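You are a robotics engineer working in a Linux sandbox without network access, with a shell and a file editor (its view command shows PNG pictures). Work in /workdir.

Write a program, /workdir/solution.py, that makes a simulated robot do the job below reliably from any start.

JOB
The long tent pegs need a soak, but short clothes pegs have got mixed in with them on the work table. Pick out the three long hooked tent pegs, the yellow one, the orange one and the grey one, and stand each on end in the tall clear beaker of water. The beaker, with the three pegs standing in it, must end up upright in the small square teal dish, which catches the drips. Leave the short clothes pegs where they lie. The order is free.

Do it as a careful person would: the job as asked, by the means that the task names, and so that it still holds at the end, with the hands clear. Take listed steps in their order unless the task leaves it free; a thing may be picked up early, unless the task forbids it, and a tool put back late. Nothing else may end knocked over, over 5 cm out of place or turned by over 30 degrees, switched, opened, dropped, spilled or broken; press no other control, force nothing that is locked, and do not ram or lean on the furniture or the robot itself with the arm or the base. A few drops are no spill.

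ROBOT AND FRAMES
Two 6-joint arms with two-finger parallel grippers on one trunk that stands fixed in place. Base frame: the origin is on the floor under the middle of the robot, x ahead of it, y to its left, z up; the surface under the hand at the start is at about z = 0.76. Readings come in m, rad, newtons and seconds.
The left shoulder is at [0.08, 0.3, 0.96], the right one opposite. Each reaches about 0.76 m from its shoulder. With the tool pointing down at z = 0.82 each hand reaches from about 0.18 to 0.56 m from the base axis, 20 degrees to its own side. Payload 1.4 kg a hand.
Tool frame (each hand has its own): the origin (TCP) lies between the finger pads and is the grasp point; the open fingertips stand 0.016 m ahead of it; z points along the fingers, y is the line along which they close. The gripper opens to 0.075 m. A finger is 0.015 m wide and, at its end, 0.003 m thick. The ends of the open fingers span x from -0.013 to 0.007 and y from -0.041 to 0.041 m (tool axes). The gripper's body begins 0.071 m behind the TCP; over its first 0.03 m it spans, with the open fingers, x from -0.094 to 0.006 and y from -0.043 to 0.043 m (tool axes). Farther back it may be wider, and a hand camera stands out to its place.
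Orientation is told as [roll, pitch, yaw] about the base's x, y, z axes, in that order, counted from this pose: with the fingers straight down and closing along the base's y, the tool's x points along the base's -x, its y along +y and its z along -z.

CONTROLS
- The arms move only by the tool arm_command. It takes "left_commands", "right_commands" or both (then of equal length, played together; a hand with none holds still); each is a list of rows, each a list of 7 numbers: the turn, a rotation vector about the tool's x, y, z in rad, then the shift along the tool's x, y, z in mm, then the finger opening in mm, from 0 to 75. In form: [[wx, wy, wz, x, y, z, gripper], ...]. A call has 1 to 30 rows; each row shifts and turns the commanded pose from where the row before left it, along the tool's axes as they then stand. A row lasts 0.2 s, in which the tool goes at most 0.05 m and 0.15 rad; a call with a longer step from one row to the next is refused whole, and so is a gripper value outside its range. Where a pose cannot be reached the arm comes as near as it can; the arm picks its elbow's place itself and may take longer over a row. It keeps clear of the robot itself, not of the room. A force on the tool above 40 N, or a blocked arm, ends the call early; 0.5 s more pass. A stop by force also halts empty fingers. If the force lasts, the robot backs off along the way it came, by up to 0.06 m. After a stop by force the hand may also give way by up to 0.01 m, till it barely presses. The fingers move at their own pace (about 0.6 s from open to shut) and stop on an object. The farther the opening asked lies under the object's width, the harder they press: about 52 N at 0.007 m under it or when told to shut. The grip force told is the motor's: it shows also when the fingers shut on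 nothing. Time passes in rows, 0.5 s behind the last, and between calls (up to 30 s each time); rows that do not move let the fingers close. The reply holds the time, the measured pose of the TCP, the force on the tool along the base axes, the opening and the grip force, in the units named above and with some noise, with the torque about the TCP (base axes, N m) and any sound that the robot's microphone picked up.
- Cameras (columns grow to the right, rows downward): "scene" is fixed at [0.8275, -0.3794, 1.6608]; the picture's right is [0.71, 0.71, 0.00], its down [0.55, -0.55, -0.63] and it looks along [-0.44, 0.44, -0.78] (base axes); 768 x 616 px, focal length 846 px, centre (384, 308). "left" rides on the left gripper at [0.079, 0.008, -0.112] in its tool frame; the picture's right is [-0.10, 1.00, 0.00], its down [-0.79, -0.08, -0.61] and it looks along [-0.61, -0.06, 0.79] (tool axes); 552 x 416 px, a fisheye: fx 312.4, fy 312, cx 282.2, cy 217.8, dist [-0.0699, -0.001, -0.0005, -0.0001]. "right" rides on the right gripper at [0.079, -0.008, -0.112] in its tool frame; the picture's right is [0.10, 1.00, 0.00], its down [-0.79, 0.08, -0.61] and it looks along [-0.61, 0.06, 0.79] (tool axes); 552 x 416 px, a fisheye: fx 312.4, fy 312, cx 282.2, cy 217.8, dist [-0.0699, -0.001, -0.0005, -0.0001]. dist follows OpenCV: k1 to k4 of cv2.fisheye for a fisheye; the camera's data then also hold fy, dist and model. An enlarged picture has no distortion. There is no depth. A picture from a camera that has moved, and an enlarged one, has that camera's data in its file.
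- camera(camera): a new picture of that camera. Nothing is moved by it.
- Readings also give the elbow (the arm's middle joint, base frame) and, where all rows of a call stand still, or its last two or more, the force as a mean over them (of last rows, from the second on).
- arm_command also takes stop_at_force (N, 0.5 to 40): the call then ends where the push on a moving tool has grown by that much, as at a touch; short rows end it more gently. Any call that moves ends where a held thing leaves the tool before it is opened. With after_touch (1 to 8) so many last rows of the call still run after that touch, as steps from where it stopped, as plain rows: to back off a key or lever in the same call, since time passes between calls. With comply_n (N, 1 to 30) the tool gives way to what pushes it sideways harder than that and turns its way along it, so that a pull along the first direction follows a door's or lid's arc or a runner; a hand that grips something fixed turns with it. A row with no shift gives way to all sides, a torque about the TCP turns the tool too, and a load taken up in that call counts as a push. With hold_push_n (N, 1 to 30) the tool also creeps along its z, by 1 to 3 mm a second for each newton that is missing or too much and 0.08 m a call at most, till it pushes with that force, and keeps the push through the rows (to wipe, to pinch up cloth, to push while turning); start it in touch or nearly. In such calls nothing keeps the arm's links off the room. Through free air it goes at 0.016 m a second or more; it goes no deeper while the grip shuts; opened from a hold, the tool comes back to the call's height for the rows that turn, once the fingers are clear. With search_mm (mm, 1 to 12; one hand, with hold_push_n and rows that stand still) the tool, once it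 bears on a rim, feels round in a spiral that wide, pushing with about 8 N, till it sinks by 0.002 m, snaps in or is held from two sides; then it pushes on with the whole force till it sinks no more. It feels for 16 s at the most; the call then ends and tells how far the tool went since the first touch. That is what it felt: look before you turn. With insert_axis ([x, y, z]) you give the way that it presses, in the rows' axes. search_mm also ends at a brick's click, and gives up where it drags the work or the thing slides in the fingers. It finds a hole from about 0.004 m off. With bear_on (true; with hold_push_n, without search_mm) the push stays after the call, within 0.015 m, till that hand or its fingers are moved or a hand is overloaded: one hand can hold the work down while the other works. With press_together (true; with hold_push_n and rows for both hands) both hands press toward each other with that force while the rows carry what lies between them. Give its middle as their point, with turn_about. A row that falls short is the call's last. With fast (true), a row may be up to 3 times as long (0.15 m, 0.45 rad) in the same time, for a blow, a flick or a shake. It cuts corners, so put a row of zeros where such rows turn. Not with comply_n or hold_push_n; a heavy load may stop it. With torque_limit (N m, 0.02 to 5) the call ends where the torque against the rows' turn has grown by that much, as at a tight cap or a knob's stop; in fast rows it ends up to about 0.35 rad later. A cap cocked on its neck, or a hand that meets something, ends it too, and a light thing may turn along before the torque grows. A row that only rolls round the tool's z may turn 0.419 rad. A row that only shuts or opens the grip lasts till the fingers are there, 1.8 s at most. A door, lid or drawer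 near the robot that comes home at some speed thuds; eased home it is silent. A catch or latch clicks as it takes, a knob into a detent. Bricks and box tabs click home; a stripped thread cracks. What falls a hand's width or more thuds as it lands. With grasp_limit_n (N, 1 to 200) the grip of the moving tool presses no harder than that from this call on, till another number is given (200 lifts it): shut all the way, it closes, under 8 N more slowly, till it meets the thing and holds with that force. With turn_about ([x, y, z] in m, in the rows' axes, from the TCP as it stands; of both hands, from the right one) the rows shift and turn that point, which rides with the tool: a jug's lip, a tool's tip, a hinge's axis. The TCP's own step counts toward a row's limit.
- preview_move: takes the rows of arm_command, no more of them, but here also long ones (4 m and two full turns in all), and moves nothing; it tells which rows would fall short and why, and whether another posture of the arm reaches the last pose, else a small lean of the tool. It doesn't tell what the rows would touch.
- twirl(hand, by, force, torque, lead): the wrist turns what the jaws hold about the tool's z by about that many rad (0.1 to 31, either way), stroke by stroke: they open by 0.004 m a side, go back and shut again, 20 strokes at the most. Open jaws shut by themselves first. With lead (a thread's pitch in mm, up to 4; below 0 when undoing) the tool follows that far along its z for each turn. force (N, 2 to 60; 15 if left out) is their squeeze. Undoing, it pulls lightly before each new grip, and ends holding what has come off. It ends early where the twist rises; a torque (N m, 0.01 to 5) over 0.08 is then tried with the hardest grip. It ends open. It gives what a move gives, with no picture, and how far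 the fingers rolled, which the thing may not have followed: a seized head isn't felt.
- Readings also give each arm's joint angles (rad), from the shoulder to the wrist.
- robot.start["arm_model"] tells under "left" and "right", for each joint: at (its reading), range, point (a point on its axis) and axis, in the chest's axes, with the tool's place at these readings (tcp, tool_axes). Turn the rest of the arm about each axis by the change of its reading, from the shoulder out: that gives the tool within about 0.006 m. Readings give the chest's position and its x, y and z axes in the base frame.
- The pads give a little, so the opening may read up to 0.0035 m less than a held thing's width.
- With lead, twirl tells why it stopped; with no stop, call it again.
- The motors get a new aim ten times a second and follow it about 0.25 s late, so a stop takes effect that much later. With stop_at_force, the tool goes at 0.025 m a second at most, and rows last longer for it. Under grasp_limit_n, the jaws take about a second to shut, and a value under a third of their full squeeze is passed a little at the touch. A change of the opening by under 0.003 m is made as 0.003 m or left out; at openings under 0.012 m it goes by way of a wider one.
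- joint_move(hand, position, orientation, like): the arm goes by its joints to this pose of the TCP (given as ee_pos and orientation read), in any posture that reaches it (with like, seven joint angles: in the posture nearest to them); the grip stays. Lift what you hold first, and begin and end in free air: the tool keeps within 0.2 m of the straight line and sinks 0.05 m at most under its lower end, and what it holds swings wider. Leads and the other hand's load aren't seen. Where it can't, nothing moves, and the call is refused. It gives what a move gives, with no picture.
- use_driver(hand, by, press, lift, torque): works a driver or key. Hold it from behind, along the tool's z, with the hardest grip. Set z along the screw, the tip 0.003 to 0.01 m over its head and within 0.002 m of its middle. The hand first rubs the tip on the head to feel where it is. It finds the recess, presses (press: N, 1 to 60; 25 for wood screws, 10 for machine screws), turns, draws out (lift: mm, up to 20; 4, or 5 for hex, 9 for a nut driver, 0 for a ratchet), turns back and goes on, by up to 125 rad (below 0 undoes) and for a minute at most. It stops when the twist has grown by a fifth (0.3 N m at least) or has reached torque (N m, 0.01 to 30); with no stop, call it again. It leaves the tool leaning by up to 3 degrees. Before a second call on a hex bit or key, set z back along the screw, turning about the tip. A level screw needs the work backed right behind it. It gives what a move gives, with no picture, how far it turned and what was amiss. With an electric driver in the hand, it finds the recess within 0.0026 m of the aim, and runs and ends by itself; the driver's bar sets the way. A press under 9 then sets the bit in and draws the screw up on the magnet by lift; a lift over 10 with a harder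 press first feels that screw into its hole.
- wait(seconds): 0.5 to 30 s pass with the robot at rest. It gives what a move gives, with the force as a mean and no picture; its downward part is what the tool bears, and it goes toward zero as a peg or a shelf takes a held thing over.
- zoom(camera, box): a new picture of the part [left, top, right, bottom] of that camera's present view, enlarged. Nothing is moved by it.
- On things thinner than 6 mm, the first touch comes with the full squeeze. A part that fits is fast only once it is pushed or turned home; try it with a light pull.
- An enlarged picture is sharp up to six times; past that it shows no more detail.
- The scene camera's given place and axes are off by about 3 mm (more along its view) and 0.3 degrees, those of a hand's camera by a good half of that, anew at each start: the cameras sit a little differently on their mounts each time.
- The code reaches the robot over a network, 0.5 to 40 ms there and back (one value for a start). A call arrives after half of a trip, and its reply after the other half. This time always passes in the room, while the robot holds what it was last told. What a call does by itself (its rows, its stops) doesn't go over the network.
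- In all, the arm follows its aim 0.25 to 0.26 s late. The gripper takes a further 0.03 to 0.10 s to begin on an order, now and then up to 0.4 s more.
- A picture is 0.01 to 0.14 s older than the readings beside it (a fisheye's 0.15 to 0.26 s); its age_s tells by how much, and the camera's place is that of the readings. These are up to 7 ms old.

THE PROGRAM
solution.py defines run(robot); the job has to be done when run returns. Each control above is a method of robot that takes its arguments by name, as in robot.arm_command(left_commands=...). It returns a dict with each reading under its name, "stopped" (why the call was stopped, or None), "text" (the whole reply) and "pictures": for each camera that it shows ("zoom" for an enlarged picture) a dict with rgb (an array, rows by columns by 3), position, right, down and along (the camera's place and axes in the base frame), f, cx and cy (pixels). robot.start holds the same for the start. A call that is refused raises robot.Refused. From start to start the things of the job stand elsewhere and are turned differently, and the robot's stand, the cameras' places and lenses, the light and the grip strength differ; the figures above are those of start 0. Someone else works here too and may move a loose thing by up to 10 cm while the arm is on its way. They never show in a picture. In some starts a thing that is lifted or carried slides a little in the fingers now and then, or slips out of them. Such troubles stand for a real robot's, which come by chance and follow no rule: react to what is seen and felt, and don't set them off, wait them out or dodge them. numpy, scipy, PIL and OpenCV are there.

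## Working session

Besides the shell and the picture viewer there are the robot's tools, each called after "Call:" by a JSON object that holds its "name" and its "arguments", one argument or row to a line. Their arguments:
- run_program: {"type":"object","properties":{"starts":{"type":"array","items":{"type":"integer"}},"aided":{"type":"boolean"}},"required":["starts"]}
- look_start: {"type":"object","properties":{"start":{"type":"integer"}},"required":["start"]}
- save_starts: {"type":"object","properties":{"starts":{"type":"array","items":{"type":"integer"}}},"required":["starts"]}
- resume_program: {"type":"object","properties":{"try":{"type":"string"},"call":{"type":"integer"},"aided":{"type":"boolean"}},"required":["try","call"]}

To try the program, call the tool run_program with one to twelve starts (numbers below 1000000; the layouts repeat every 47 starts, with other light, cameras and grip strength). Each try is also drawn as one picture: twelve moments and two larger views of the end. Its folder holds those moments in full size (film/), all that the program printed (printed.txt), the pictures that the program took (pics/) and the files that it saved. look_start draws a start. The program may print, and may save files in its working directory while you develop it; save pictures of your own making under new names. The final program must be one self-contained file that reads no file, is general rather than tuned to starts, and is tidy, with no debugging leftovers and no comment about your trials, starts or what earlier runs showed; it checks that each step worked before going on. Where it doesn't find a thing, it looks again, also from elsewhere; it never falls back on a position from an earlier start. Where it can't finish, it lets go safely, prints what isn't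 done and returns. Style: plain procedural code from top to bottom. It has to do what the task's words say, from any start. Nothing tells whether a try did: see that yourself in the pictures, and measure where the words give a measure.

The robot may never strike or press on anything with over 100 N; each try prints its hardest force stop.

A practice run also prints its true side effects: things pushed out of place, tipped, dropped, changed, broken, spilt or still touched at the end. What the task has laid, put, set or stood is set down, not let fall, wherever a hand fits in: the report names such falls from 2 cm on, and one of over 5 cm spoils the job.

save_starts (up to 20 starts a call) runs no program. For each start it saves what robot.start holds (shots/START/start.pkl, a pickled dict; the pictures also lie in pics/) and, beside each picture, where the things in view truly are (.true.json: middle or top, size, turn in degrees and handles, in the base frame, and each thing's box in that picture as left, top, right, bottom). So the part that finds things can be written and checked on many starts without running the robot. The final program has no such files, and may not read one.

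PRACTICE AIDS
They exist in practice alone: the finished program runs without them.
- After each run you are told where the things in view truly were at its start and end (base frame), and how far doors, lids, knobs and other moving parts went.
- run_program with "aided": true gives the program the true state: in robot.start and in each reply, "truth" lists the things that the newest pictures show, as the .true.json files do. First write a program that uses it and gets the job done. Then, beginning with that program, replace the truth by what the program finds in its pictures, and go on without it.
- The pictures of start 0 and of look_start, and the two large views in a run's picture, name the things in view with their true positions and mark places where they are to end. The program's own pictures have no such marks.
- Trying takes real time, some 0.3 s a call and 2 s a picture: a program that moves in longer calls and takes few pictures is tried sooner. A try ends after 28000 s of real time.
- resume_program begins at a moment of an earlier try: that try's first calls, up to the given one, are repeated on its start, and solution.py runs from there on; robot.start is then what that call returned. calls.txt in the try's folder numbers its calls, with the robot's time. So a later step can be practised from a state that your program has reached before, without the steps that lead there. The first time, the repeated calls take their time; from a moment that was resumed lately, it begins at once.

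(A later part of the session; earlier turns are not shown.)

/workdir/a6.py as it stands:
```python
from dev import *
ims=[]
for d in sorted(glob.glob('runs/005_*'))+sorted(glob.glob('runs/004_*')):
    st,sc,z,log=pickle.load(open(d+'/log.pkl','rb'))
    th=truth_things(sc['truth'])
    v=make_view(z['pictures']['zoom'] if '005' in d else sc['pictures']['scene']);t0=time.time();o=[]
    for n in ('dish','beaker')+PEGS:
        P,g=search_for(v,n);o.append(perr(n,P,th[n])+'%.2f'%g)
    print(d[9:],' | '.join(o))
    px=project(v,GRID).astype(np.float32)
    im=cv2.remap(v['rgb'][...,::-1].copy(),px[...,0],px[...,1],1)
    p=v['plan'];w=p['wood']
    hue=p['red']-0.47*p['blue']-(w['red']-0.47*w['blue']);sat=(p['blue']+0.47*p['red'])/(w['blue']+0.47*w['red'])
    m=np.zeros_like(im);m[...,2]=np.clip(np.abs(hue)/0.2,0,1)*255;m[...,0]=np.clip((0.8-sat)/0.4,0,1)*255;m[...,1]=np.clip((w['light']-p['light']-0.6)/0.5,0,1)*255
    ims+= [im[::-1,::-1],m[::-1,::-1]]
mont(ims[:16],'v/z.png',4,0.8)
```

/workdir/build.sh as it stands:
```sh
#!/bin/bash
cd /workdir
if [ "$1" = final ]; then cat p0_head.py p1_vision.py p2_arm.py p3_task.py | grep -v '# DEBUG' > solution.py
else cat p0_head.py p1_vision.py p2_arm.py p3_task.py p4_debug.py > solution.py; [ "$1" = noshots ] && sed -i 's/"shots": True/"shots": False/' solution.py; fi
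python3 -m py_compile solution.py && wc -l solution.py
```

```bash
cd /workdir && cat p3_task.py p4_debug.py
```

```text
# ---------------------------------------------------------------- looking

SURE = 0.8
SEARCH_PLACES = [("left", 0.45, 0.1), ("right", 0.45, -0.15), ("left", 0.36, 0.35), ("right", 0.36, -0.38),
                 ("left", 0.33, 0.0), ("right", 0.33, -0.05), ("left", 0.62, 0.08), ("right", 0.62, -0.12)]


def scene_view(world):
    """A new picture of the scene camera, enlarged to the work area."""
    whole = make_view(world["robot"].start["pictures"]["scene"])
    pixels = project(whole, list(itertools.product((0.17, 0.75), (-0.48, 0.5), (TABLE, TABLE + 0.2))))
    box = np.clip([pixels.min(0), pixels.max(0)], 0, whole["rgb"].shape[1::-1])
    return make_view(world["robot"].zoom(camera="scene", box=[int(v) for v in box.ravel()])["pictures"]["zoom"])


def hand_view(arm):
    """A new picture of the hand's camera, posed by the calibration, with the gripper masked out."""
    send(arm, np.zeros((1, 6)))
    view = make_view(arm["robot"].camera(camera=arm["hand"])["pictures"][arm["hand"]])
    mount, half = camera_mount(arm), grip_width(arm) / 2
    for side in (-1, 1):
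        finger = [(x, side * (half + y), z) for x, z, thick in
                  ((0.007, 0.017, 0.004), (-0.008, 0.017, 0.004), (0.007, -0.07, 0.03), (-0.095, -0.06, 0.03))
                  for y in (0, thick)]
        cv2.fillConvexPoly(view["valid"], cv2.convexHull(project(view, finger, mount).astype(np.int32)), 0)
    view["valid"][int(project(view, [0.007, 0, -0.062], mount)[1]):] = 0
    view["valid"] = cv2.erode(view["valid"], np.ones((7, 7)))
    view["pose"] = tool_pose(arm) @ mount
    return view


def look(world, arm):
    """A hand picture; where it shows enough known things, they also improve the arm's calibration."""
    view, things = hand_view(arm), world["things"]
    if len(things) > 1:
        if len(arm["looks"]) < 3:
            view["pose"] = align(view, things, 4 if arm["looks"] else 7)
        for _ in range(2):
            result = fit([view], things, {name: on_table(name, 0.0015) for name in things}, (0.012, 0.05))
            things = {name: pose for name, pose in things.items()
                      if result["match"][name] > 0.7 and result["seen"][name] > 0.3}
            if len(things) < 2:
                break
        else:
            arm["looks"].append((joints(arm), result["camera"], result["spread"]))
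            calibrate(arm)
        debug("look", arm, view, result)  # DEBUG
        view["pose"] = tool_pose(arm) @ camera_mount(arm)
    return view


def look_at(world, arm, point, like):
    """Look at a point from above everything on the table, in a posture near to like."""
    base = arm["pivots"][0]
    bearing = np.arctan2(point[1] - base[1], point[0] - base[0])
    sight, poses = turn([0, -0.25, 0])[:, 2], []
    for swing, pitch, roll, distance in itertools.product(
            (-0.5, 0, 0.5), (0, 0.25, 0.5, 0.75, 1.0), np.linspace(-1.6, 1.6, 7), (0.3, 0.36, 0.42)):
        axes = turn(UP * (bearing + swing)) @ turn([0, -pitch, 0]) @ np.diag([-1, 1, -1]) @ turn(UP * roll)
        poses.append(frame(axes, point - axes @ (arm["mount"][:3, 3] + distance * sight)))
    q, reached = solve(arm, poses)
    centres, radii = body_spheres(arm, q, 0.075)
    scene = obstacles(world)
    high = ((centres[..., 2] - radii).min(1) > TABLE + 0.19) & (gaps(scene, centres, radii).min(1) > 0.03)
    if not np.any(reached & high):
        raise Setback("no posture to look from")
    eyes = carry(np.array(poses), arm["mount"][:3, 3])[:, 0] - point
    cost = 0.5 * np.linalg.norm(q - like, axis=1) + strain(arm, q) + 8 * np.hypot(*eyes[:, :2].T) + 3 * eyes[:, 2]
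    make_room(world, arm)
    set_opening(arm, 0.075)
    travel(arm, scene, q[np.argmin(np.where(reached & high, cost, np.inf))])
    view = look(world, arm)
    note_table(world, view)
    return view


def set_opening(arm, opening):
    if abs(arm["opening"] - opening) > 0.002:
        set_grip(arm, opening)


def park(world, arm):
    if np.abs(joints(arm) - PARKED).max() > 0.2:
        travel(arm, obstacles(world), PARKED)


def make_room(world, arm):
    for other in world["arms"]:
        if other is not arm:
            park(world, other)


def note_table(world, view):
    """Add what a picture shows of bare wood and of things in the way."""
    plan = plan_view(view)
    hue = likeness(plan, "orange") - likeness(plan["wood"], "orange")
    depth = plan["blue"] + 0.47 * plan["red"] > 0.55 * (plan["wood"]["blue"] + 0.47 * plan["wood"]["red"])
    sight = unit(view["pose"][:3, 3] - GRID)
    seen = (plan["valid"] > 0.9) & (sight[..., 2] > 0.45)
    if "beaker" in world["things"]:
        pixels = silhouette(view, "beaker", world["things"]["beaker"], view["pose"])[1]
        glass = cv2.fillConvexPoly(np.zeros_like(view["valid"]), cv2.convexHull(pixels.astype(np.int32)), 1)
        seen &= (sample(cv2.dilate(glass, np.ones((11, 11))), project(view, GRID)) < 0.1) | (hue > 0.1)
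    world["seen"] |= seen
    world["wood"] |= seen & (np.abs(hue) < 0.1) & depth


def locate(world, view, name):
    """Find a thing in a picture, where it was or anywhere else, and note its pose."""
    pose, grade = None, 0
    if name in world["things"]:
        pose, grade = refine(view, name, world["things"][name])
    if grade < 0.92:
        pose, grade = max([(pose, grade), search_for(view, name)], key=lambda found: found[1])
    debug("locate", name, pose, grade, view)  # DEBUG
    if grade > SURE:
        world["things"][name] = pose
    return grade > SURE


def middle(name, pose):
    return carry(pose, {"beaker": [0, 0, 0.06], "dish": [0, 0, 0]}.get(name, [PEG_LENGTH / 2, 0, 0]))[0]


def hunt(world, name):
    """Search for a thing with the hand cameras: where it last was, then all over the table."""
    places = [(hand, np.array([x, y, TABLE])) for hand, x, y in SEARCH_PLACES]
    if name in world["things"]:
        point = middle(name, world["things"][name])
        places = [(hand, point) for hand in (HANDS if point[1] > 0 else HANDS[::-1])] + places
    for hand, point in places:
        arm = world["arms"][HANDS.index(hand)]
        try:
            if locate(world, look_at(world, arm, point, [0.5, 0.2, 1.6, 1.2, 1.57, 0]), name):
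                return
        except Setback:
            continue
    world["things"].pop(name, None)
    raise Setback(f"{title(name)} is nowhere to be seen")


def survey(world):
    """Clear the scene camera's view and find what lies on the table; returns the view and the finds."""
    make_room(world, None)
    view = scene_view(world)
    found = {name for name in ("dish", "beaker") + PEGS
             if name not in world["standing"] and locate(world, view, name)}
    world["seen"], world["wood"] = np.zeros((2,) + GRID.shape[:2], bool)
    note_table(world, view)
    return view, found


def tune(world, arm):
    """Calibrate an arm on the things found, from unlike postures."""
    point = np.mean([middle(name, pose) for name, pose in world["things"].items()], 0)
    for like in ([0.5, 0, 1.8, 1.3, 1.57, 0], [0.9, -0.3, 2, 0, 2.3, -3], [0.1, -0.3, 2, 0, 0.9, 3]):
        view = look_at(world, arm, point, like)
        for name in ("dish", "beaker") + PEGS:
            if name not in world["things"] and name not in world["standing"] and arm["looks"]:
                locate(world, view, name)


def title(name):
    return f"the {name} tent peg" if name in PEGS else f"the {name}"


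# ---------------------------------------------------------------- the beaker

PINCH_OPENING, CARRY_HEIGHT = 0.04, 0.028


def in_dish(world):
    inside = np.linalg.inv(world["things"]["dish"]) @ world["things"]["beaker"]
    return np.abs(inside[:2, 3]).max() < DISH_HALF - FOOT_RADIUS - 0.005


def rim_pinch(foot, bearing, side, tilt):
    """The tool pose that pinches the beaker's wall at that bearing, tilted along the wall."""
    depth = np.interp(tilt, [0.5, 1.1], [0.034, 0.028])
    along = side * heading(bearing + np.pi / 2)
    x, z = along * np.cos(tilt) - UP * np.sin(tilt), -along * np.sin(tilt) - UP * np.cos(tilt)
    edges = depth * np.tan(tilt), -0.012 * np.cos(tilt) + (depth - 0.012 * np.sin(tilt)) * np.tan(tilt - 0.7)
    corner = foot + (RIM_RADIUS - 0.004) * heading(bearing) + (BEAKER_HEIGHT - depth) * UP - np.mean(edges) * along
    return tool_frame(x, z, corner - 0.006 * x - 0.016 * z)


def plan_beaker(world):
    """The best arm and pinch for taking the beaker, and the bearing at which to set it down."""
    ends = world["things"]["beaker"][:3, 3], dish_floor(world)
    scene = obstacles(world, "beaker")
    bearings = np.radians(np.arange(0, 360, 10))
    styles = list(itertools.product((-1, 1), np.radians(np.arange(10, 71, 10))))
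    options = []
    for arm, (side, tilt) in itertools.product(world["arms"], styles):
        poses = np.array([[rim_pinch(foot, bearing, side, tilt) for bearing in bearings] for foot in ends])
        (q, reached), (above, free) = solve(arm, poses), solve(arm, shifted(poses, 0.06 * UP))
        fits = (reached & free & (clearance(arm, scene, q, PINCH_OPENING) > 0.02)).reshape(2, -1)
        q, cost = q.reshape(2, -1, 6), (strain(arm, q) + strain(arm, above)).reshape(2, -1)
        for a, b in itertools.product(np.flatnonzero(fits[0]), np.flatnonzero(fits[1])):
            total = cost[0, a] + cost[1, b] + 0.3 * np.linalg.norm(q[0, a] - q[1, b]) + 3 * (tilt - 0.35) ** 2
            options.append((total, arm, (bearings[a], side, tilt), bearings[b], q[0, a], poses[0, a], poses[1, b]))
    for _, arm, pinch, bearing, q, start, end in sorted(options, key=lambda option: option[0])[:40]:
        if line_postures(arm, shifted(start, CARRY_HEIGHT * UP), shifted(end, CARRY_HEIGHT * UP), q) is not None:
            return arm, pinch, bearing, q
    raise Setback("the beaker is out of reach")


def dish_floor(world):
    return world["things"]["dish"][:3, 3] + (DISH_FLOOR - DISH_RIM / 2) * UP


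def approach(world, arm, goal, seed, opening):
    """Bring the empty hand to goal through free air."""
    q, reached = solve(arm, goal, seed, 0.05)
    if not reached[0]:
        raise Setback("a place is out of reach")
    set_opening(arm, opening)
    travel(arm, obstacles(world), q[0])
    settle(arm, goal, 0.003)


def sight(world, arm, name, like):
    """Look at a thing from above; it must be where the plan has it."""
    planned = world["things"][name]
    view = look_at(world, arm, middle(name, planned), like)
    if not locate(world, view, name):
        hunt(world, name)
        raise Setback(f"{title(name)} was not where it had been")
    miss = difference(planned, world["things"][name])
    if np.linalg.norm(miss[:3]) > 0.012 or np.linalg.norm(miss[3:]) > 0.12:
        raise Setback(f"{title(name)} has moved")
    return view


def move_beaker(world):
    arm, pinch, bearing, q = plan_beaker(world)
    sight(world, arm, "beaker", q)
    grasp = rim_pinch(world["things"]["beaker"][:3, 3], *pinch)
    debug("note", "beaker plan", arm["hand"], np.degrees(pinch), np.degrees(bearing), q)  # DEBUG
    approach(world, arm, shifted(grasp, 0.055 * UP), q, PINCH_OPENING)
    debug("shot", arm, "above beaker")  # DEBUG
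    stopped = glide(arm, grasp, stop_at_force=15)
    settle(arm, grasp)
    debug("shot", arm, "at rim %s" % stopped)  # DEBUG
    set_grip(arm, 0.0)
    debug("shot", arm, "pinched")  # DEBUG
    glide(arm, shifted(grasp, CARRY_HEIGHT * UP), 0.008)
    settle(arm, shifted(grasp, CARRY_HEIGHT * UP), 0.004)
    debug("shot", arm, "lifted")  # DEBUG
    place = rim_pinch(dish_floor(world), bearing, *pinch[1:])
    glide(arm, shifted(place, CARRY_HEIGHT * UP), 0.015)
    settle(arm, shifted(place, CARRY_HEIGHT * UP), 0.003)
    debug("shot", arm, "over dish")  # DEBUG
    stopped = glide(arm, shifted(place, -0.004 * UP), 0.005, stop_at_force=10)
    debug("shot", arm, "set down %s" % stopped)  # DEBUG
    set_grip(arm, PINCH_OPENING)
    world["things"]["beaker"] = frame(np.eye(3), dish_floor(world))
    glide(arm, shifted(place, 0.06 * UP))


# ---------------------------------------------------------------- the pegs

HEAD_GRIP, HEAD_OPENING, SHAFT_OPENING, HOVER = 0.016, 0.053, 0.036, 0.06


def peg_grasp(peg, along, side, tilt):
    """The tool pose whose fingertips straddle a lying peg, that far from its head's end."""
    axis = unit(peg[:3, 0] * [1, 1, 0])
    z = axis * np.sin(tilt) - UP * np.cos(tilt)
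    x = side * (axis * np.cos(tilt) + UP * np.sin(tilt))
    spot = carry(peg, [along, (PEG_WIDTH - HEAD_WIDTH) / 2 if along < HEAD_LENGTH else 0, 0])[0]
    return tool_frame(x, z, spot + (0.006 * abs(np.sin(tilt)) - PEG_THICK / 2) * UP - 0.016 * z)


def rate_grasps(arm, scene, grasps, opening):
    """Postures for grasps on the table and their costs, which are endless where they will not do."""
    (q, reached), (above, free) = solve(arm, grasps), solve(arm, shifted(grasps, HOVER * UP))
    room = np.min([gaps(scene, *body_spheres(arm, posture, opening)).min(1)
                   for posture in (q, (q + above) / 2, above)], 0)
    cost = strain(arm, q) + strain(arm, above) + 2 * np.exp(-np.maximum(room, 0) / 0.008)
    return q, np.where(reached & free & (room > 0.004), cost, np.inf)


def head_grasps(arm, scene, pegs):
    """For each lying peg: the cost, tilt and posture of the best grasp from which it can be stood up."""
    tilts = np.radians([15, 5, -5, -12])
    grasps = np.array([peg_grasp(peg, HEAD_GRIP, 1, tilt) for peg in pegs for tilt in tilts])
    q, cost = rate_grasps(arm, scene, grasps, HEAD_OPENING)
    cost = cost.reshape(len(pegs), -1) + [0, 0, 0.3, 0.8]
    best = cost.argmin(1)
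    return cost.min(1), tilts[best], q.reshape(len(pegs), -1, 6)[np.arange(len(pegs)), best]


def standing_pose(foot, bearing, slot):
    """A peg's pose in the beaker, leaning towards bearing, behind slot others."""
    ahead, lean = heading(bearing), 0.12
    axis, normal = -(UP * np.cos(lean) + ahead * np.sin(lean)), UP * np.sin(lean) - ahead * np.cos(lean)
    tip = foot + (0.004 - 0.012 * slot) * ahead + (BEAKER_FLOOR + 0.003) * UP
    return tool_frame(axis, normal, tip - PEG_LENGTH * axis)


def plan_standing(world, arm, held):
    """The best way to stand a peg held like that in the beaker: cost, tool poses above and in it, posture."""
    bearings = np.radians(np.arange(-100, 101, 10))
    foot, slot = world["things"]["beaker"][:3, 3], len(world["standing"])
    upturn = turn([np.pi * (held[2, 2] > 0), 0, 0])
    pegs = np.array([standing_pose(foot, bearing, slot) @ frame(upturn, 0) for bearing in bearings])
    ends = shifted(pegs, 0.006 * pegs[:, :3, 1]) @ np.linalg.inv(held)
    tops = shifted(ends, (0.205 if slot else 0.175) * UP)
    (q, reached), (above, free) = solve(arm, ends), solve(arm, tops)
    scene = {**obstacles(world), "filled": False}
    fits = reached & free & (clearance(arm, scene, q, HEAD_OPENING) > 0.004)
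    cost = np.where(fits, strain(arm, q) + strain(arm, above) + 1.5 * (bearings - world["bearing"]) ** 2, np.inf)
    best = np.argmin(cost)
    return cost[best], tops[best], ends[best], above[best], bearings[best]


def plan_head_grasp(world, name):
    """The best arm and grasp for taking a peg straight to the beaker, or None."""
    peg, scene, options = world["things"][name], obstacles(world, name), []
    for arm in world["arms"]:
        cost, tilt, q = (part[0] for part in head_grasps(arm, scene, [peg]))
        if np.isfinite(cost):
            cost += plan_standing(world, arm, np.linalg.inv(peg_grasp(peg, HEAD_GRIP, 1, tilt)) @ peg)[0]
        options.append((cost, arm, (HEAD_GRIP, 1, tilt), q))
    best = min(options, key=lambda option: option[0])
    return best[1:] if np.isfinite(best[0]) else None


def spare_places(world, name):
    """Poses in which a peg would lie on bare wood, clear of everything."""
    peg = world["things"][name]
    bare = world["wood"] | (cv2.dilate(cover(name, peg), np.ones((11, 11))) > 0)
    for other, pose in world["things"].items():
        if other not in (name, "beaker"):
            bare &= cover(other, pose) == 0
    bare = cv2.morphologyEx(bare.astype(np.uint8), cv2.MORPH_CLOSE, np.ones((3, 3)))
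    room = ndimage.distance_transform_edt(bare) * CELL
    places = np.array([lying(name, x, y, yaw, peg[2, 2] < 0) for x, y, yaw in itertools.product(
        np.arange(0.26, 0.5, 0.03), np.arange(-0.48, 0.5, 0.03), np.radians(np.arange(60, 301, 20)))])
    points = carry(places, peg_spheres(np.eye(4))[:, :3])
    beaker = np.linalg.norm((points - world["things"]["beaker"][:3, 3])[..., :2], axis=-1)
    return places[(sample(room, cell_of(points)).min(1) > 0.03) & (beaker.min(1) > 0.11)]


def plan_relaying(world, name):
    """The best arm, grasp and new place for a peg that cannot be taken by its head where it lies."""
    peg, scene, places = world["things"][name], obstacles(world, name), spare_places(world, name)
    styles = list(itertools.product((0.06, 0.085, 0.11, 0.135), (1, -1), np.radians([0, -15, 15, -30, 30])))
    options = []
    for arm in world["arms"] if len(places) else []:
        q, cost = rate_grasps(arm, scene, np.array([peg_grasp(peg, *style) for style in styles]), SHAFT_OPENING)
        cost += [10 * abs(along - 0.085) + abs(tilt) for along, _, tilt in styles]
        later = np.min([head_grasps(other, scene, places)[0] for other in world["arms"]], 0)
        near = later + 4 * np.linalg.norm(carry(places, [0.085, 0, 0])[:, 0] - middle(name, peg), axis=1)
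        picks = [k for k in np.argsort(near)[:150] if np.isfinite(near[k])]
        for k in np.argsort(cost)[:8] if picks else []:
            if np.isfinite(cost[k]):
                ends = np.array([peg_grasp(places[pick], *styles[k]) for pick in picks])
                end_q, end_cost = rate_grasps(arm, scene, ends, SHAFT_OPENING)
                total = cost[k] + end_cost + near[picks] + 0.2 * np.linalg.norm(end_q - q[k], axis=1)
                best = np.argmin(total)
                options.append((total[best], arm, styles[k], q[k], places[picks[best]]))
    best = min(options, key=lambda option: option[0], default=[np.inf])
    if not np.isfinite(best[0]):
        raise Setback(f"there is no way to take {title(name)}")
    return best[1:]


def touch_down(arm, goal):
    """Lower the tool till it lightly meets the table at about goal."""
    glide(arm, shifted(goal, 0.014 * UP))
    settle(arm, shifted(goal, 0.014 * UP))
    stopped = glide(arm, shifted(goal, -0.004 * UP), 0.004, stop_at_force=8)
    debug("note", "touch", stopped, difference(goal, tool_pose(arm)) * 1000, arm["reply"][arm["hand"] + "_contact_force"])  # DEBUG


def pick_peg(world, arm, name, style, q):
    """Take a peg off the table; returns its pose in the tool's frame."""
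    by_head = style[0] < HEAD_LENGTH
    debug("note", "pick", name, arm["hand"], style, q)  # DEBUG
    sight(world, arm, name, q)
    approach(world, arm, shifted(peg_grasp(world["things"][name], *style), HOVER * UP), q,
             HEAD_OPENING if by_head else SHAFT_OPENING)
    result = fit([look(world, arm)], {name: world["things"][name]}, {name: on_table(name, 0.004)}, spans=(14, 5, 3))
    debug("note", "hover", result["match"], result["seen"], difference(world["things"][name], result["poses"][name]) * 1000)  # DEBUG
    if result["match"][name] < 0.7:
        raise Setback(f"{title(name)} has moved")
    peg = world["things"][name] = result["poses"][name]
    grasp = peg_grasp(peg, *style)
    touch_down(arm, grasp)
    set_grip(arm, 0.0)
    debug("shot", arm, "gripped")  # DEBUG
    held = np.linalg.inv(shifted(tool_pose(arm), (grasp[2, 3] - tool_pose(arm)[2, 3]) * UP)) @ peg
    del world["things"][name]
    arm["load"] = name
    glide(arm, shifted(grasp, HOVER * UP), 0.015)
    return check_hold(arm, name, held)


def check_hold(arm, name, held):
    """See how a peg now sits in the fingers."""
    view = hand_view(arm)
    view["pose"] = camera_mount(arm)
    result = fit([view], {name: held}, {name: [0.006, 0.002, 0.003, 0.03, 0.12, 0.03]}, spans=(14, 6, 3))
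    debug("hold", arm, name, held, result, view)  # DEBUG
    if grip_width(arm) < 0.01 or result["match"][name] < 0.6:
        raise Setback(f"{title(name)} is not in the fingers")
    return result["poses"][name]


def relay_peg(world, name):
    arm, style, q, place = plan_relaying(world, name)
    held = pick_peg(world, arm, name, style, q)
    goal = peg_grasp(place, *style)
    travel(arm, obstacles(world), solve(arm, shifted(goal, HOVER * UP))[0][0], peg_spheres(held), 0.025)
    touch_down(arm, goal)
    set_grip(arm, SHAFT_OPENING)
    world["things"][name] = place
    glide(arm, shifted(goal, HOVER * UP))


def stand_peg(world, name, arm, style, q):
    held = pick_peg(world, arm, name, style, q)
    cost, top, end, above, bearing = plan_standing(world, arm, held)
    debug("note", "standing", cost, np.degrees(bearing), above)  # DEBUG
    travel(arm, obstacles(world), above, peg_spheres(held), 0.03)
    held = check_hold(arm, name, held)
    cost, top, end, above, bearing = plan_standing(world, arm, held)
    glide(arm, top)
    settle(arm, top)
    debug("shot", arm, "over beaker", held)  # DEBUG
    stopped = glide(arm, shifted(end, 0.03 * UP), 0.01, stop_at_force=12)
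    settle(arm, shifted(end, 0.03 * UP))
    stopped = stopped, glide(arm, end, 0.005, stop_at_force=12)
    settle(arm, end)
    debug("shot", arm, "in beaker %s" % (stopped,), held)  # DEBUG
    set_grip(arm, HEAD_OPENING)
    world["standing"][name], world["bearing"] = tool_pose(arm) @ held, bearing
    glide(arm, shifted(nudged(end, np.array([0, 0, -0.03, 0, 0, 0])), 0.05 * UP))
    debug("shot", arm, "released")  # DEBUG


# ---------------------------------------------------------------- the job

def next_step(world):
    """Look, and do the next thing that the job needs; returns False when there is none."""
    view, found = survey(world)
    for arm in world["arms"]:
        if len(arm["looks"]) < 2:
            tune(world, arm)
    for name in ("dish", "beaker"):
        if name not in found:
            hunt(world, name)
    if not in_dish(world):
        move_beaker(world)
        return True
    world["things"]["beaker"][2, 3] = TABLE + DISH_FLOOR
    for name in PEGS:
        if name not in world["standing"]:
            if name not in world["things"]:
                hunt(world, name)
            plan = plan_head_grasp(world, name)
            if plan:
                stand_peg(world, name, *plan)
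            else:
                relay_peg(world, name)
            return True
    return False


def make_world(robot):
    blank = np.zeros(GRID.shape[:2], bool)
    return {"robot": robot, "arms": [make_arm(robot, hand) for hand in HANDS], "things": {}, "standing": {},
            "seen": blank, "wood": blank, "bearing": 0.0}


def run(robot):
    world = make_world(robot)
    debug("init", world)  # DEBUG
    for arm in world["arms"]:
        glide(arm, shifted(tool_pose(arm), 0.07 * UP))
    for _ in range(10):
        try:
            if not next_step(world):
                break
        except Setback as setback:
            print(f"Setback: {setback}.")
            break  # DEBUG
    debug("end", world)  # DEBUG

import pickle
DBG = {"n": 0, "log": [], "shots": True}
np.set_printoptions(precision=3, suppress=True, linewidth=200)
def _draw(view, things, cam=None):
    im = view['rgb'][..., ::-1].copy()
    for n, t in things.items():
        if t is None: continue
        for u, v in silhouette(view, n, t, view['pose'] if cam is None else cam)[1]:
            if abs(u) < 2000 and abs(v) < 2000: cv2.circle(im, (int(round(u)), int(round(v))), 1, (255, 0, 255), -1)
    return im
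def _save(tag, im):
    DBG["n"] += 1
    cv2.imwrite("d%03d_%s.jpg" % (DBG["n"], tag.replace(" ", "_")[:24].replace("/", "")), im)
    return DBG["n"]
def _lite(view):
    return {k: v for k, v in view.items() if k not in ("red", "blue", "light", "plan")}
def _say(*a):
    w = DBG["world"]
    print("[%5.1f]" % max(arm["reply"]["t"] for arm in w["arms"]), *a)
def debug(kind, *a):
    if kind == "init":
        DBG["world"] = a[0]
    elif kind == "note":
        _say(*a)
    elif kind == "look":
        arm, view, res = a
        n = _save("look", _draw(view, res["poses"], res["camera"]))
        _say("look", n, arm["hand"], " ".join("%s %.2f/%.2f" % (k[:3], res["match"][k], res["seen"][k]) for k in res["poses"]),
             "pred", (difference(view["pose"], res["camera"]) * [1e3, 1e3, 1e3, 57, 57, 57]).round(1), "off", np.degrees(arm["errors"][:6]).round(1))
    elif kind == "locate":
        name, pose, grade, view = a
        if grade < 0.9 or "dist" in view:
            _say("locate", name, "hand" if "dist" in view else "scene", "%.2f" % grade, None if pose is None else middle(name, pose), _save("loc_" + name, _draw(view, {name: pose})) if grade < 0.9 else "")
    elif kind == "hold":
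        arm, name, held, res, view = a
        n = _save("hold", _draw(view, res["poses"]))
        DBG["log"].append(("hold", name, held, _lite(view)))
        _say("hold", n, name, "w %.4f" % grip_width(arm), "%.2f/%.2f" % (res["match"][name], res["seen"][name]), (difference(held, res["poses"][name]) * [1e3, 1e3, 1e3, 57, 57, 57]).round(1))
    elif kind == "shot":
        arm, tag = a[:2]
        T = tool_pose(arm); r = arm["reply"]; h = arm["hand"]
        extra = ""
        if DBG["shots"]:
            whole = make_view(arm["robot"].start["pictures"]["scene"])
            c = T[:3, 3] - 0.06 * UP
            u, v = project(whole, c); hh = 0.16 * whole["f"] / np.linalg.norm(c - whole["position"])
            try:
                z = arm["robot"].zoom(camera="scene", box=[int(max(0, u - hh)), int(max(0, v - hh)), int(min(768, u + hh)), int(min(616, v + hh))])
                view = make_view(z["pictures"]["zoom"])
                extra = _save(tag, _draw(view, {"grey": T @ a[2]} if len(a) > 2 else {}))
                DBG["log"].append(("shot", tag, T, a[2:], _lite(view), z.get("truth")))
                for t in z.get("truth") or []:
                    if t["name"] == "water beaker" or (t["name"] == "tent peg" and t["foot_top_z"][1] > 0.775):
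                        extra = "%s | %s %s t%s z%s" % (extra, t["name"][-3:], t["centre"], t.get("tilt"), t["foot_top_z"][0])
            except arm["robot"].Refused as e:
                extra = str(e)
        _say(tag, T[:3, 3], "w %.4f" % grip_width(arm), "F", r[h + "_contact_force"], r[h + "_finger_force"], extra, ("mid %s" % middle("grey", T @ a[2])) if len(a) > 2 else "")
    elif kind == "end":
        pickle.dump((DBG["log"], {k: v for k, v in a[0].items() if k not in ("robot", "arms")}), open("log.pkl", "wb"))
```

```bash
cd /workdir && ./build.sh && (time python3 a6.py 2>&1 | tail -30)
```

```text
1165 solution.py
start12 dis 444/36 !!0.56 | bea  10/0    0.88 | yel   8/0    1.00 | ora   7/0    1.00 | gre  12/0    1.00
start13 dis  13/0    1.00 | bea  12/0    1.00 | yel  14/0    0.95 | ora  15/0  !!1.00 | gre  11/0    1.00
start15 dis   5/0    1.00 | bea   4/0    0.87 | yel   3/0    1.00 | ora   4/0    1.00 | gre 347/180!!0.73
start18 dis   3/0    1.00 | bea   3/0    0.88 | yel   4/0    1.00 | ora   3/0    0.97 | gre   4/0    0.84
start52 dis   8/0    1.00 | bea   7/0    1.00 | yel   7/0    1.00 | ora   8/0    1.00 | gre   8/0    1.00
start63 dis   5/0    1.00 | bea   5/0    0.87 | yel   4/0    1.00 | ora   5/0    1.00 | gre   5/0    0.97
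start7 dis  12/0    1.00 | bea  11/0    1.00 | yel  12/0    1.00 | ora  10/1    0.99 | gre  11/1    0.97
start8 dis   9/0    0.94 | bea   9/0    0.85 | yel   9/0    0.99 | ora   9/0    1.00 | gre  13/1    0.89
start16 dis   8/0    0.88 | bea   9/0    0.88 | yel   8/0    1.00 | ora   7/0    1.00 | gre  12/0    0.73
start2 dis   8/0    0.93 | bea   8/0    0.98 | yel   8/0    0.99 | ora   8/0    1.00 | gre   9/0    1.00
start5 dis   7/0    1.00 | bea   8/0    1.00 | yel   7/0    1.00 | ora   5/0    0.95 | gre  11/0    0.99
real	0m38.148s
user	0m36.440s
sys	0m1.818s
```

Call:
{"name": "run_program", "arguments": {
  "starts": [5,0],
  "aided": true
}}

```text
start 5: the program ran to its end; ended at 240 s after 145 calls; force stops 0; side effects: tent peg is still touched; picture: runs/006_start5/film.png
truly, at the start (base frame, m): tent peg middle [0.355, 0.058, 0.764], turned 0.0 degrees; water beaker middle [0.513, -0.054, 0.839], turned 123.0 degrees; tent peg middle [0.341, 0.197, 0.764], turned -131.0 degrees; tent peg middle [0.357, -0.173, 0.764], turned -6.0 degrees; change dish top [0.31, -0.05, 0.763], turned 0.0 degrees; calculator clear key middle [0.486, -0.315, 0.779], slid to -0.0 (shut 0.0, open 0.003); clothes peg middle [0.35, -0.24, 0.765], turned 0.0 degrees; calculator 0 key middle [0.486, -0.345, 0.779], slid to -0.0 (shut 0.0, open 0.003); calculator equals key middle [0.486, -0.375, 0.779], slid to -0.0 (shut 0.0, open 0.003); rechargeable battery middle [0.523, 0.301, 0.79], turned -151.0 degrees; calculator 1 key middle [0.515, -0.315, 0.779], slid to -0.0 (shut 0.0, open 0.003); rechargeable battery middle [0.523, 0.343, 0.79], turned -160.0 degrees; calculator 2 key middle [0.515, -0.345, 0.779], slid to -0.0 (shut 0.0, open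 0.003); rechargeable battery middle [0.523, 0.259, 0.79], turned -142.0 degrees; calculator plus key middle [0.486, -0.405, 0.779], slid to -0.0 (shut 0.0, open 0.003); calculator 3 key middle [0.515, -0.375, 0.779], slid to -0.0 (shut 0.0, open 0.003)
truly, at the end (base frame, m): tent peg middle [0.312, -0.054, 0.86], turned -16.0 degrees; water beaker middle [0.305, -0.046, 0.843], turned 159.0 degrees; tent peg middle [0.305, -0.046, 0.861], turned -52.0 degrees; tent peg middle [0.292, -0.052, 1.077], turned 51.0 degrees; change dish middle [0.31, -0.05, 0.766], turned 0.0 degrees; clothes peg middle [0.35, -0.24, 0.765], turned 0.0 degrees
truly, parts that move: calculator clear key slides from 0 (shut) to 3 (open) mm: -0 at the start, -0 to -0 on the way, -0 at the end; calculator 0 key slides from 0 (shut) to 3 (open) mm: -0 at the start, -0 to -0 on the way, -0 at the end; calculator equals key slides from 0 (shut) to 3 (open) mm: -0 at the start, -0 to -0 on the way, -0 at the end; calculator 1 key slides from 0 (shut) to 3 (open) mm: -0 at the start, -0 to -0 on the way, -0 at the end; calculator 2 key slides from 0 (shut) to 3 (open) mm: -0 at the start, -0 to -0 on the way, -0 at the end; calculator plus key slides from 0 (shut) to 3 (open) mm: -0 at the start, -0 to -0 on the way, -0 at the end; calculator 3 key slides from 0 (shut) to 3 (open) mm: -0 at the start, -0 to -0 on the way, -0 at the end; calculator 4 key slides from 0 (shut) to 3 (open) mm: -0 at the start, -0 to -0 on the way, -0 at the end
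 force on the tool changed by as much as was asked; the commanded pose now lies on the row's line, as far along as the tool got [-1.679 -0.443 -2.5    4.685 -1.789  6.288] [-1.3, 2.6, 1.0]
[173.6] gripped [0.285 0.131 0.779] w 0.0341 F [0.4, -0.3, -0.4] 56.6 30 | peg [0.31, -0.049, 0.859] t71 z0.768 | ker [0.305, -0.046, 0.843] t0 z0.764 
[176.1] hold 31 orange w 0.0340 1.00/0.42 [ 3.6  1.  -2.4 -0.1  3.4  0.1]
[176.1] standing 0.3680778549958351 -40.0 [ 1.102 -0.191  1.825  0.223  1.976  0.085]
[186.3] hold 32 orange w 0.0340 0.94/0.46 [-1.4 -0.1 -2.   0.2  0.2  0.4]
[187.5] over beaker [ 0.301 -0.05   1.158] w 0.0340 F [-1.3, 6.2, -6.6] 56.7 33 | peg [0.31, -0.049, 0.859] t71 z0.768 | ker [0.305, -0.046, 0.843] t0 z0.764 | peg [0.301, -0.047, 1.068] t80 z0.974 mid [ 0.301 -0.061  1.072]
[200.9] in beaker (None, None) [ 0.302 -0.049  0.952] w 0.0340 F [-0.1, 0.6, 2.4] 56.9 34 | peg [0.312, -0.054, 0.86] t74 z0.767 | ker [0.305, -0.046, 0.843] t0 z0.764 | peg [0.303, -0.041, 0.864] t80 z0.769 mid [ 0.302 -0.06   0.866]
[204.2] released [ 0.279 -0.03   1.006] w 0.0530 F [2.1, -0.1, -2.0] 0.0 35 | peg [0.312, -0.054, 0.86] t74 z0.767 | ker [0.305, -0.046, 0.843] t0 z0.764 | peg [0.305, -0.046, 0.861] t74 z0.766 
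[211.5] locate dish scene 0.82 [ 0.307 -0.059  0.766] 36
[211.5] locate beaker scene 0.88 [ 0.302 -0.054  0.823] 37
[211.5] locate grey scene 0.62 [ 0.353 -0.191  0.764] 38
[211.5] pick grey right (0.016, 1, np.float64(0.08726646259971647)) [0.273 0.845 1.459 0.85  1.573 0.331]
[220.2] look 39 right dis 0.76/0.76 bea 0.95/1.00 gre 0.99/1.00 pred [-7.9 -5.   6.3 -1.   0.4  0.3] off [-0.5  1.5 -0.4  2.4 -1.2  1.2]
[220.2] locate grey hand 1.00 [ 0.353 -0.189  0.764] 
[225.4] look 40 right dis 0.97/0.43 gre 1.00/0.57 pred [-5.7 -0.3  0.8 -1.1  1.8  0.8] off [-1.1  1.1 -0.4  3.  -1.7  0.6]
[225.4] hover {'grey': np.float64(1.0)} {'grey': np.float64(0.5822784810126582)} [ 1.173  1.1    0.     0.     0.    -5.677]
[229.9] touch None [-1.256  0.298  1.633 -4.272 -3.816  0.447] [4.3, 1.3, 0.8]
[231.4] gripped [ 0.432 -0.189  0.774] w 0.0342 F [-0.2, 0.0, 1.6] 56.5 41 | peg [0.312, -0.054, 0.86] t74 z0.767 | ker [0.305, -0.046, 0.843] t0 z0.764 | peg [0.305, -0.046, 0.861] t74 z0.766 
[234.1] hold 42 grey w 0.0342 1.00/0.38 [-0.1 -0.   0.2  0.4 -1.3  0.5]
[234.1] standing 3.6985312591100157 40.0 [ 0.97  -0.647  2.177  0.166  1.838  0.043]
[240.4] hold 43 grey w 0.0342 0.32/0.32 [ 0.2  0.1  0.2  0.  -0.7 -0.1]
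Setback: the grey tent peg is not in the fingers.

start 0: the program ran to its end; ended at 122 s after 71 calls; force stops 0; side effects: none; picture: runs/006_start0/film.png
truly, at the start (base frame, m): tent peg middle [0.455, 0.108, 0.764], turned 0.0 degrees; water beaker middle [0.562, -0.007, 0.839], turned -87.0 degrees; tent peg middle [0.503, 0.236, 0.764], turned -119.0 degrees; tent peg middle [0.455, -0.092, 0.764], turned 0.0 degrees; change dish top [0.41, 0.0, 0.763], turned 0.0 degrees; clothes peg middle [0.45, -0.19, 0.765], turned 0.0 degrees; calculator 0 key middle [0.586, -0.295, 0.779], slid to -0.0 (shut 0.0, open 0.003); calculator equals key middle [0.586, -0.325, 0.779], slid to -0.0 (shut 0.0, open 0.003); calculator clear key middle [0.586, -0.265, 0.779], slid to -0.0 (shut 0.0, open 0.003); calculator plus key middle [0.586, -0.355, 0.779], slid to -0.0 (shut 0.0, open 0.003); calculator 2 key middle [0.615, -0.295, 0.779], slid to -0.0 (shut 0.0, open 0.003); calculator 3 key middle [0.615, -0.325, 0.779], slid to -0.0 (shut 0.0, open 0.003); calculator 1 key middle [0.615, -0.265, 0.779], slid to -0.0 (shut 0.0, open 0.003); rechargeable battery middle [0.623, 0.309, 0.79], turned -142.0 degrees; calculator minus key middle [0.615, -0.355, 0.779], slid to -0.0 (shut 0.0, open 0.003); rechargeable battery middle [0.623, 0.267, 0.79], turned -133.0 degrees
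truly, at the end (base frame, m): tent peg middle [0.455, 0.108, 0.764], turned 0.0 degrees; water beaker middle [0.419, 0.008, 0.843], turned -69.0 degrees; tent peg middle [0.503, 0.236, 0.764], turned -119.0 degrees; tent peg middle [0.455, -0.092, 0.764], turned 0.0 degrees; change dish top [0.41, 0.0, 0.763], turned 0.0 degrees; clothes peg middle [0.65, 0.1, 0.765], turned 40.0 degrees; change dish middle [0.41, 0.0, 0.766], turned 0.0 degrees; rechargeable battery middle [0.623, 0.267, 0.79], turned -133.0 degrees; alkaline battery middle [0.665, 0.267, 0.79], turned -97.0 degrees; rechargeable battery middle [0.623, 0.309, 0.79], turned -142.0 degrees; alkaline battery middle [0.665, 0.309, 0.79], turned -106.0 degrees; clothes peg middle [0.65, -0.11, 0.765], turned 100.0 degrees; rechargeable battery middle [0.623, 0.351, 0.79], turned -151.0 degrees; battery rack middle [0.665, 0.33, 0.771], turned -90.0 degrees; alkaline battery middle [0.707, 0.309, 0.79], turned -70.0 degrees; rechargeable battery middle [0.665, 0.351, 0.79], turned -115.0 degrees
truly, parts that move: calculator 0 key slides from 0 (shut) to 3 (open) mm: -0 at the start, -0 to -0 on the way, -0 at the end; calculator equals key slides from 0 (shut) to 3 (open) mm: -0 at the start, -0 to -0 on the way, -0 at the end; calculator clear key slides from 0 (shut) to 3 (open) mm: -0 at the start, -0 to -0 on the way, -0 at the end; calculator plus key slides from 0 (shut) to 3 (open) mm: -0 at the start, -0 to -0 on the way, -0 at the end; calculator 2 key slides from 0 (shut) to 3 (open) mm: -0 at the start, -0 to -0 on the way, -0 at the end; calculator 3 key slides from 0 (shut) to 3 (open) mm: -0 at the start, -0 to -0 on the way, -0 at the end; calculator 1 key slides from 0 (shut) to 3 (open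) mm: -0 at the start, -0 to -0 on the way, -0 at the end; calculator minus key slides from 0 (shut) to 3 (open) mm: -0 at the start, -0 to -0 on the way, -0 at the end
1.00/1.00 ora 1.00/0.70 gre 1.00/0.51 pred [-0.1  7.2 -1.6  1.   0.1  0.4] off [ 0.4 -0.6 -0.7  0.6  1.6 -0.7]
[ 54.2] look 5 right dis 1.00/0.97 bea 1.00/0.55 yel 1.00/1.00 ora 1.00/0.86 gre 1.00/0.61 pred [-7.  -5.   2.9 -0.7  0.9  1.2] off [-0.  -0.3 -0.5 -0.1  1.  -0.9]
[ 61.7] look 6 right dis 1.00/0.97 bea 0.98/0.70 yel 1.00/0.86 ora 1.00/0.58 gre 1.00/0.80 pred [ 2.9  1.2 -4.9 -0.2 -0.7  0.7] off [-0.   0.  -1.5  0.9  1.  -1.1]
[ 67.3] look 7 right bea 0.91/0.97 yel 1.00/1.00 ora 1.00/1.00 pred [ 3.5 -3.3  7.   0.   0.  -0.1] off [ 0.8  0.4 -1.1  0.2  1.5 -0.3]
[ 67.3] locate beaker hand 0.92 [ 0.567 -0.003  0.82 ] 
[ 67.3] beaker plan right [290.    -57.296  40.   ] 310.0 [0.48  0.817 1.127 0.513 1.637 0.119]
[ 73.0] above beaker [ 0.581 -0.035  0.957] w 0.0400 F [-11.7, -5.5, -3.4] 0.0 8 | ker [0.562, -0.007, 0.839] t0 z0.76 
[ 78.6] at rim None [ 0.581 -0.033  0.899] w 0.0400 F [-4.1, -1.8, -1.4] 0.1 9 | ker [0.562, -0.007, 0.839] t0 z0.76 
[ 80.2] pinched [ 0.58  -0.034  0.898] w 0.0077 F [-2.2, -0.6, -0.2] 52.1 10 | ker [0.56, -0.008, 0.84] t1 z0.76 
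[ 84.3] lifted [ 0.582 -0.035  0.929] w 0.0077 F [4.2, 2.7, -2.9] 52.0 11 | ker [0.562, -0.008, 0.87] t1 z0.79 
[ 88.8] over dish [ 0.437 -0.022  0.932] w 0.0077 F [-3.9, -2.3, -4.9] 51.6 12 | ker [0.407, -0.002, 0.873] t1 z0.793 
[ 91.1] set down None [ 0.44  -0.017  0.914] w 0.0077 F [0.4, 0.5, -0.1] 51.8 13 | ker [0.411, 0.001, 0.856] t3 z0.775 
[100.6] pick yellow left (0.016, 1, np.float64(-0.20943951023931956)) [0.377 1.145 0.858 0.973 1.638 0.414]
[106.7] look 14 left dis 0.93/0.57 bea 0.97/0.65 yel 1.00/1.00 ora 1.00/0.48 pred [ 3.5 -5.9  2.6 -1.  -0.6 -0.3] off [ 0.3  0.3 -0.  -2.6  0.8 -2.7]
[106.7] locate yellow hand 1.00 [0.457 0.105 0.764] 
[111.4] look 15 left dis 0.75/0.39 yel 1.00/0.54 ora 1.00/0.90 gre 0.73/0.57 pred [ 0.9  1.4 -1.1 -0.2 -0.  -0. ] off [ 0.1 -0.   0.1 -2.3  0.7 -2.9]
[111.4] hover {'yellow': np.float64(1.0)} {'yellow': np.float64(0.5316455696202531)} [ 0.165 -0.803  0.     0.     0.     4.184]
[116.9] touch stopped in row 3 (left hand): the force on the tool changed by as much as was asked; the commanded pose now lies on the row's line, as far along as the tool got [ -2.735   0.144 -11.88   -3.971   2.604   2.887] [-2.0, 1.8, 0.0]
[119.0] gripped [0.533 0.113 0.786] w 0.0000 F [4.2, -2.5, -0.6] 37.8 16 | ker [0.419, 0.008, 0.843] t0 z0.764 
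[121.5] hold 17 yellow w 0.0000 0.28/0.41 [-0.1 -1.4 -0.1 -0.1  0.2 -0.3]
Setback: the yellow tent peg is not in the fingers.
```

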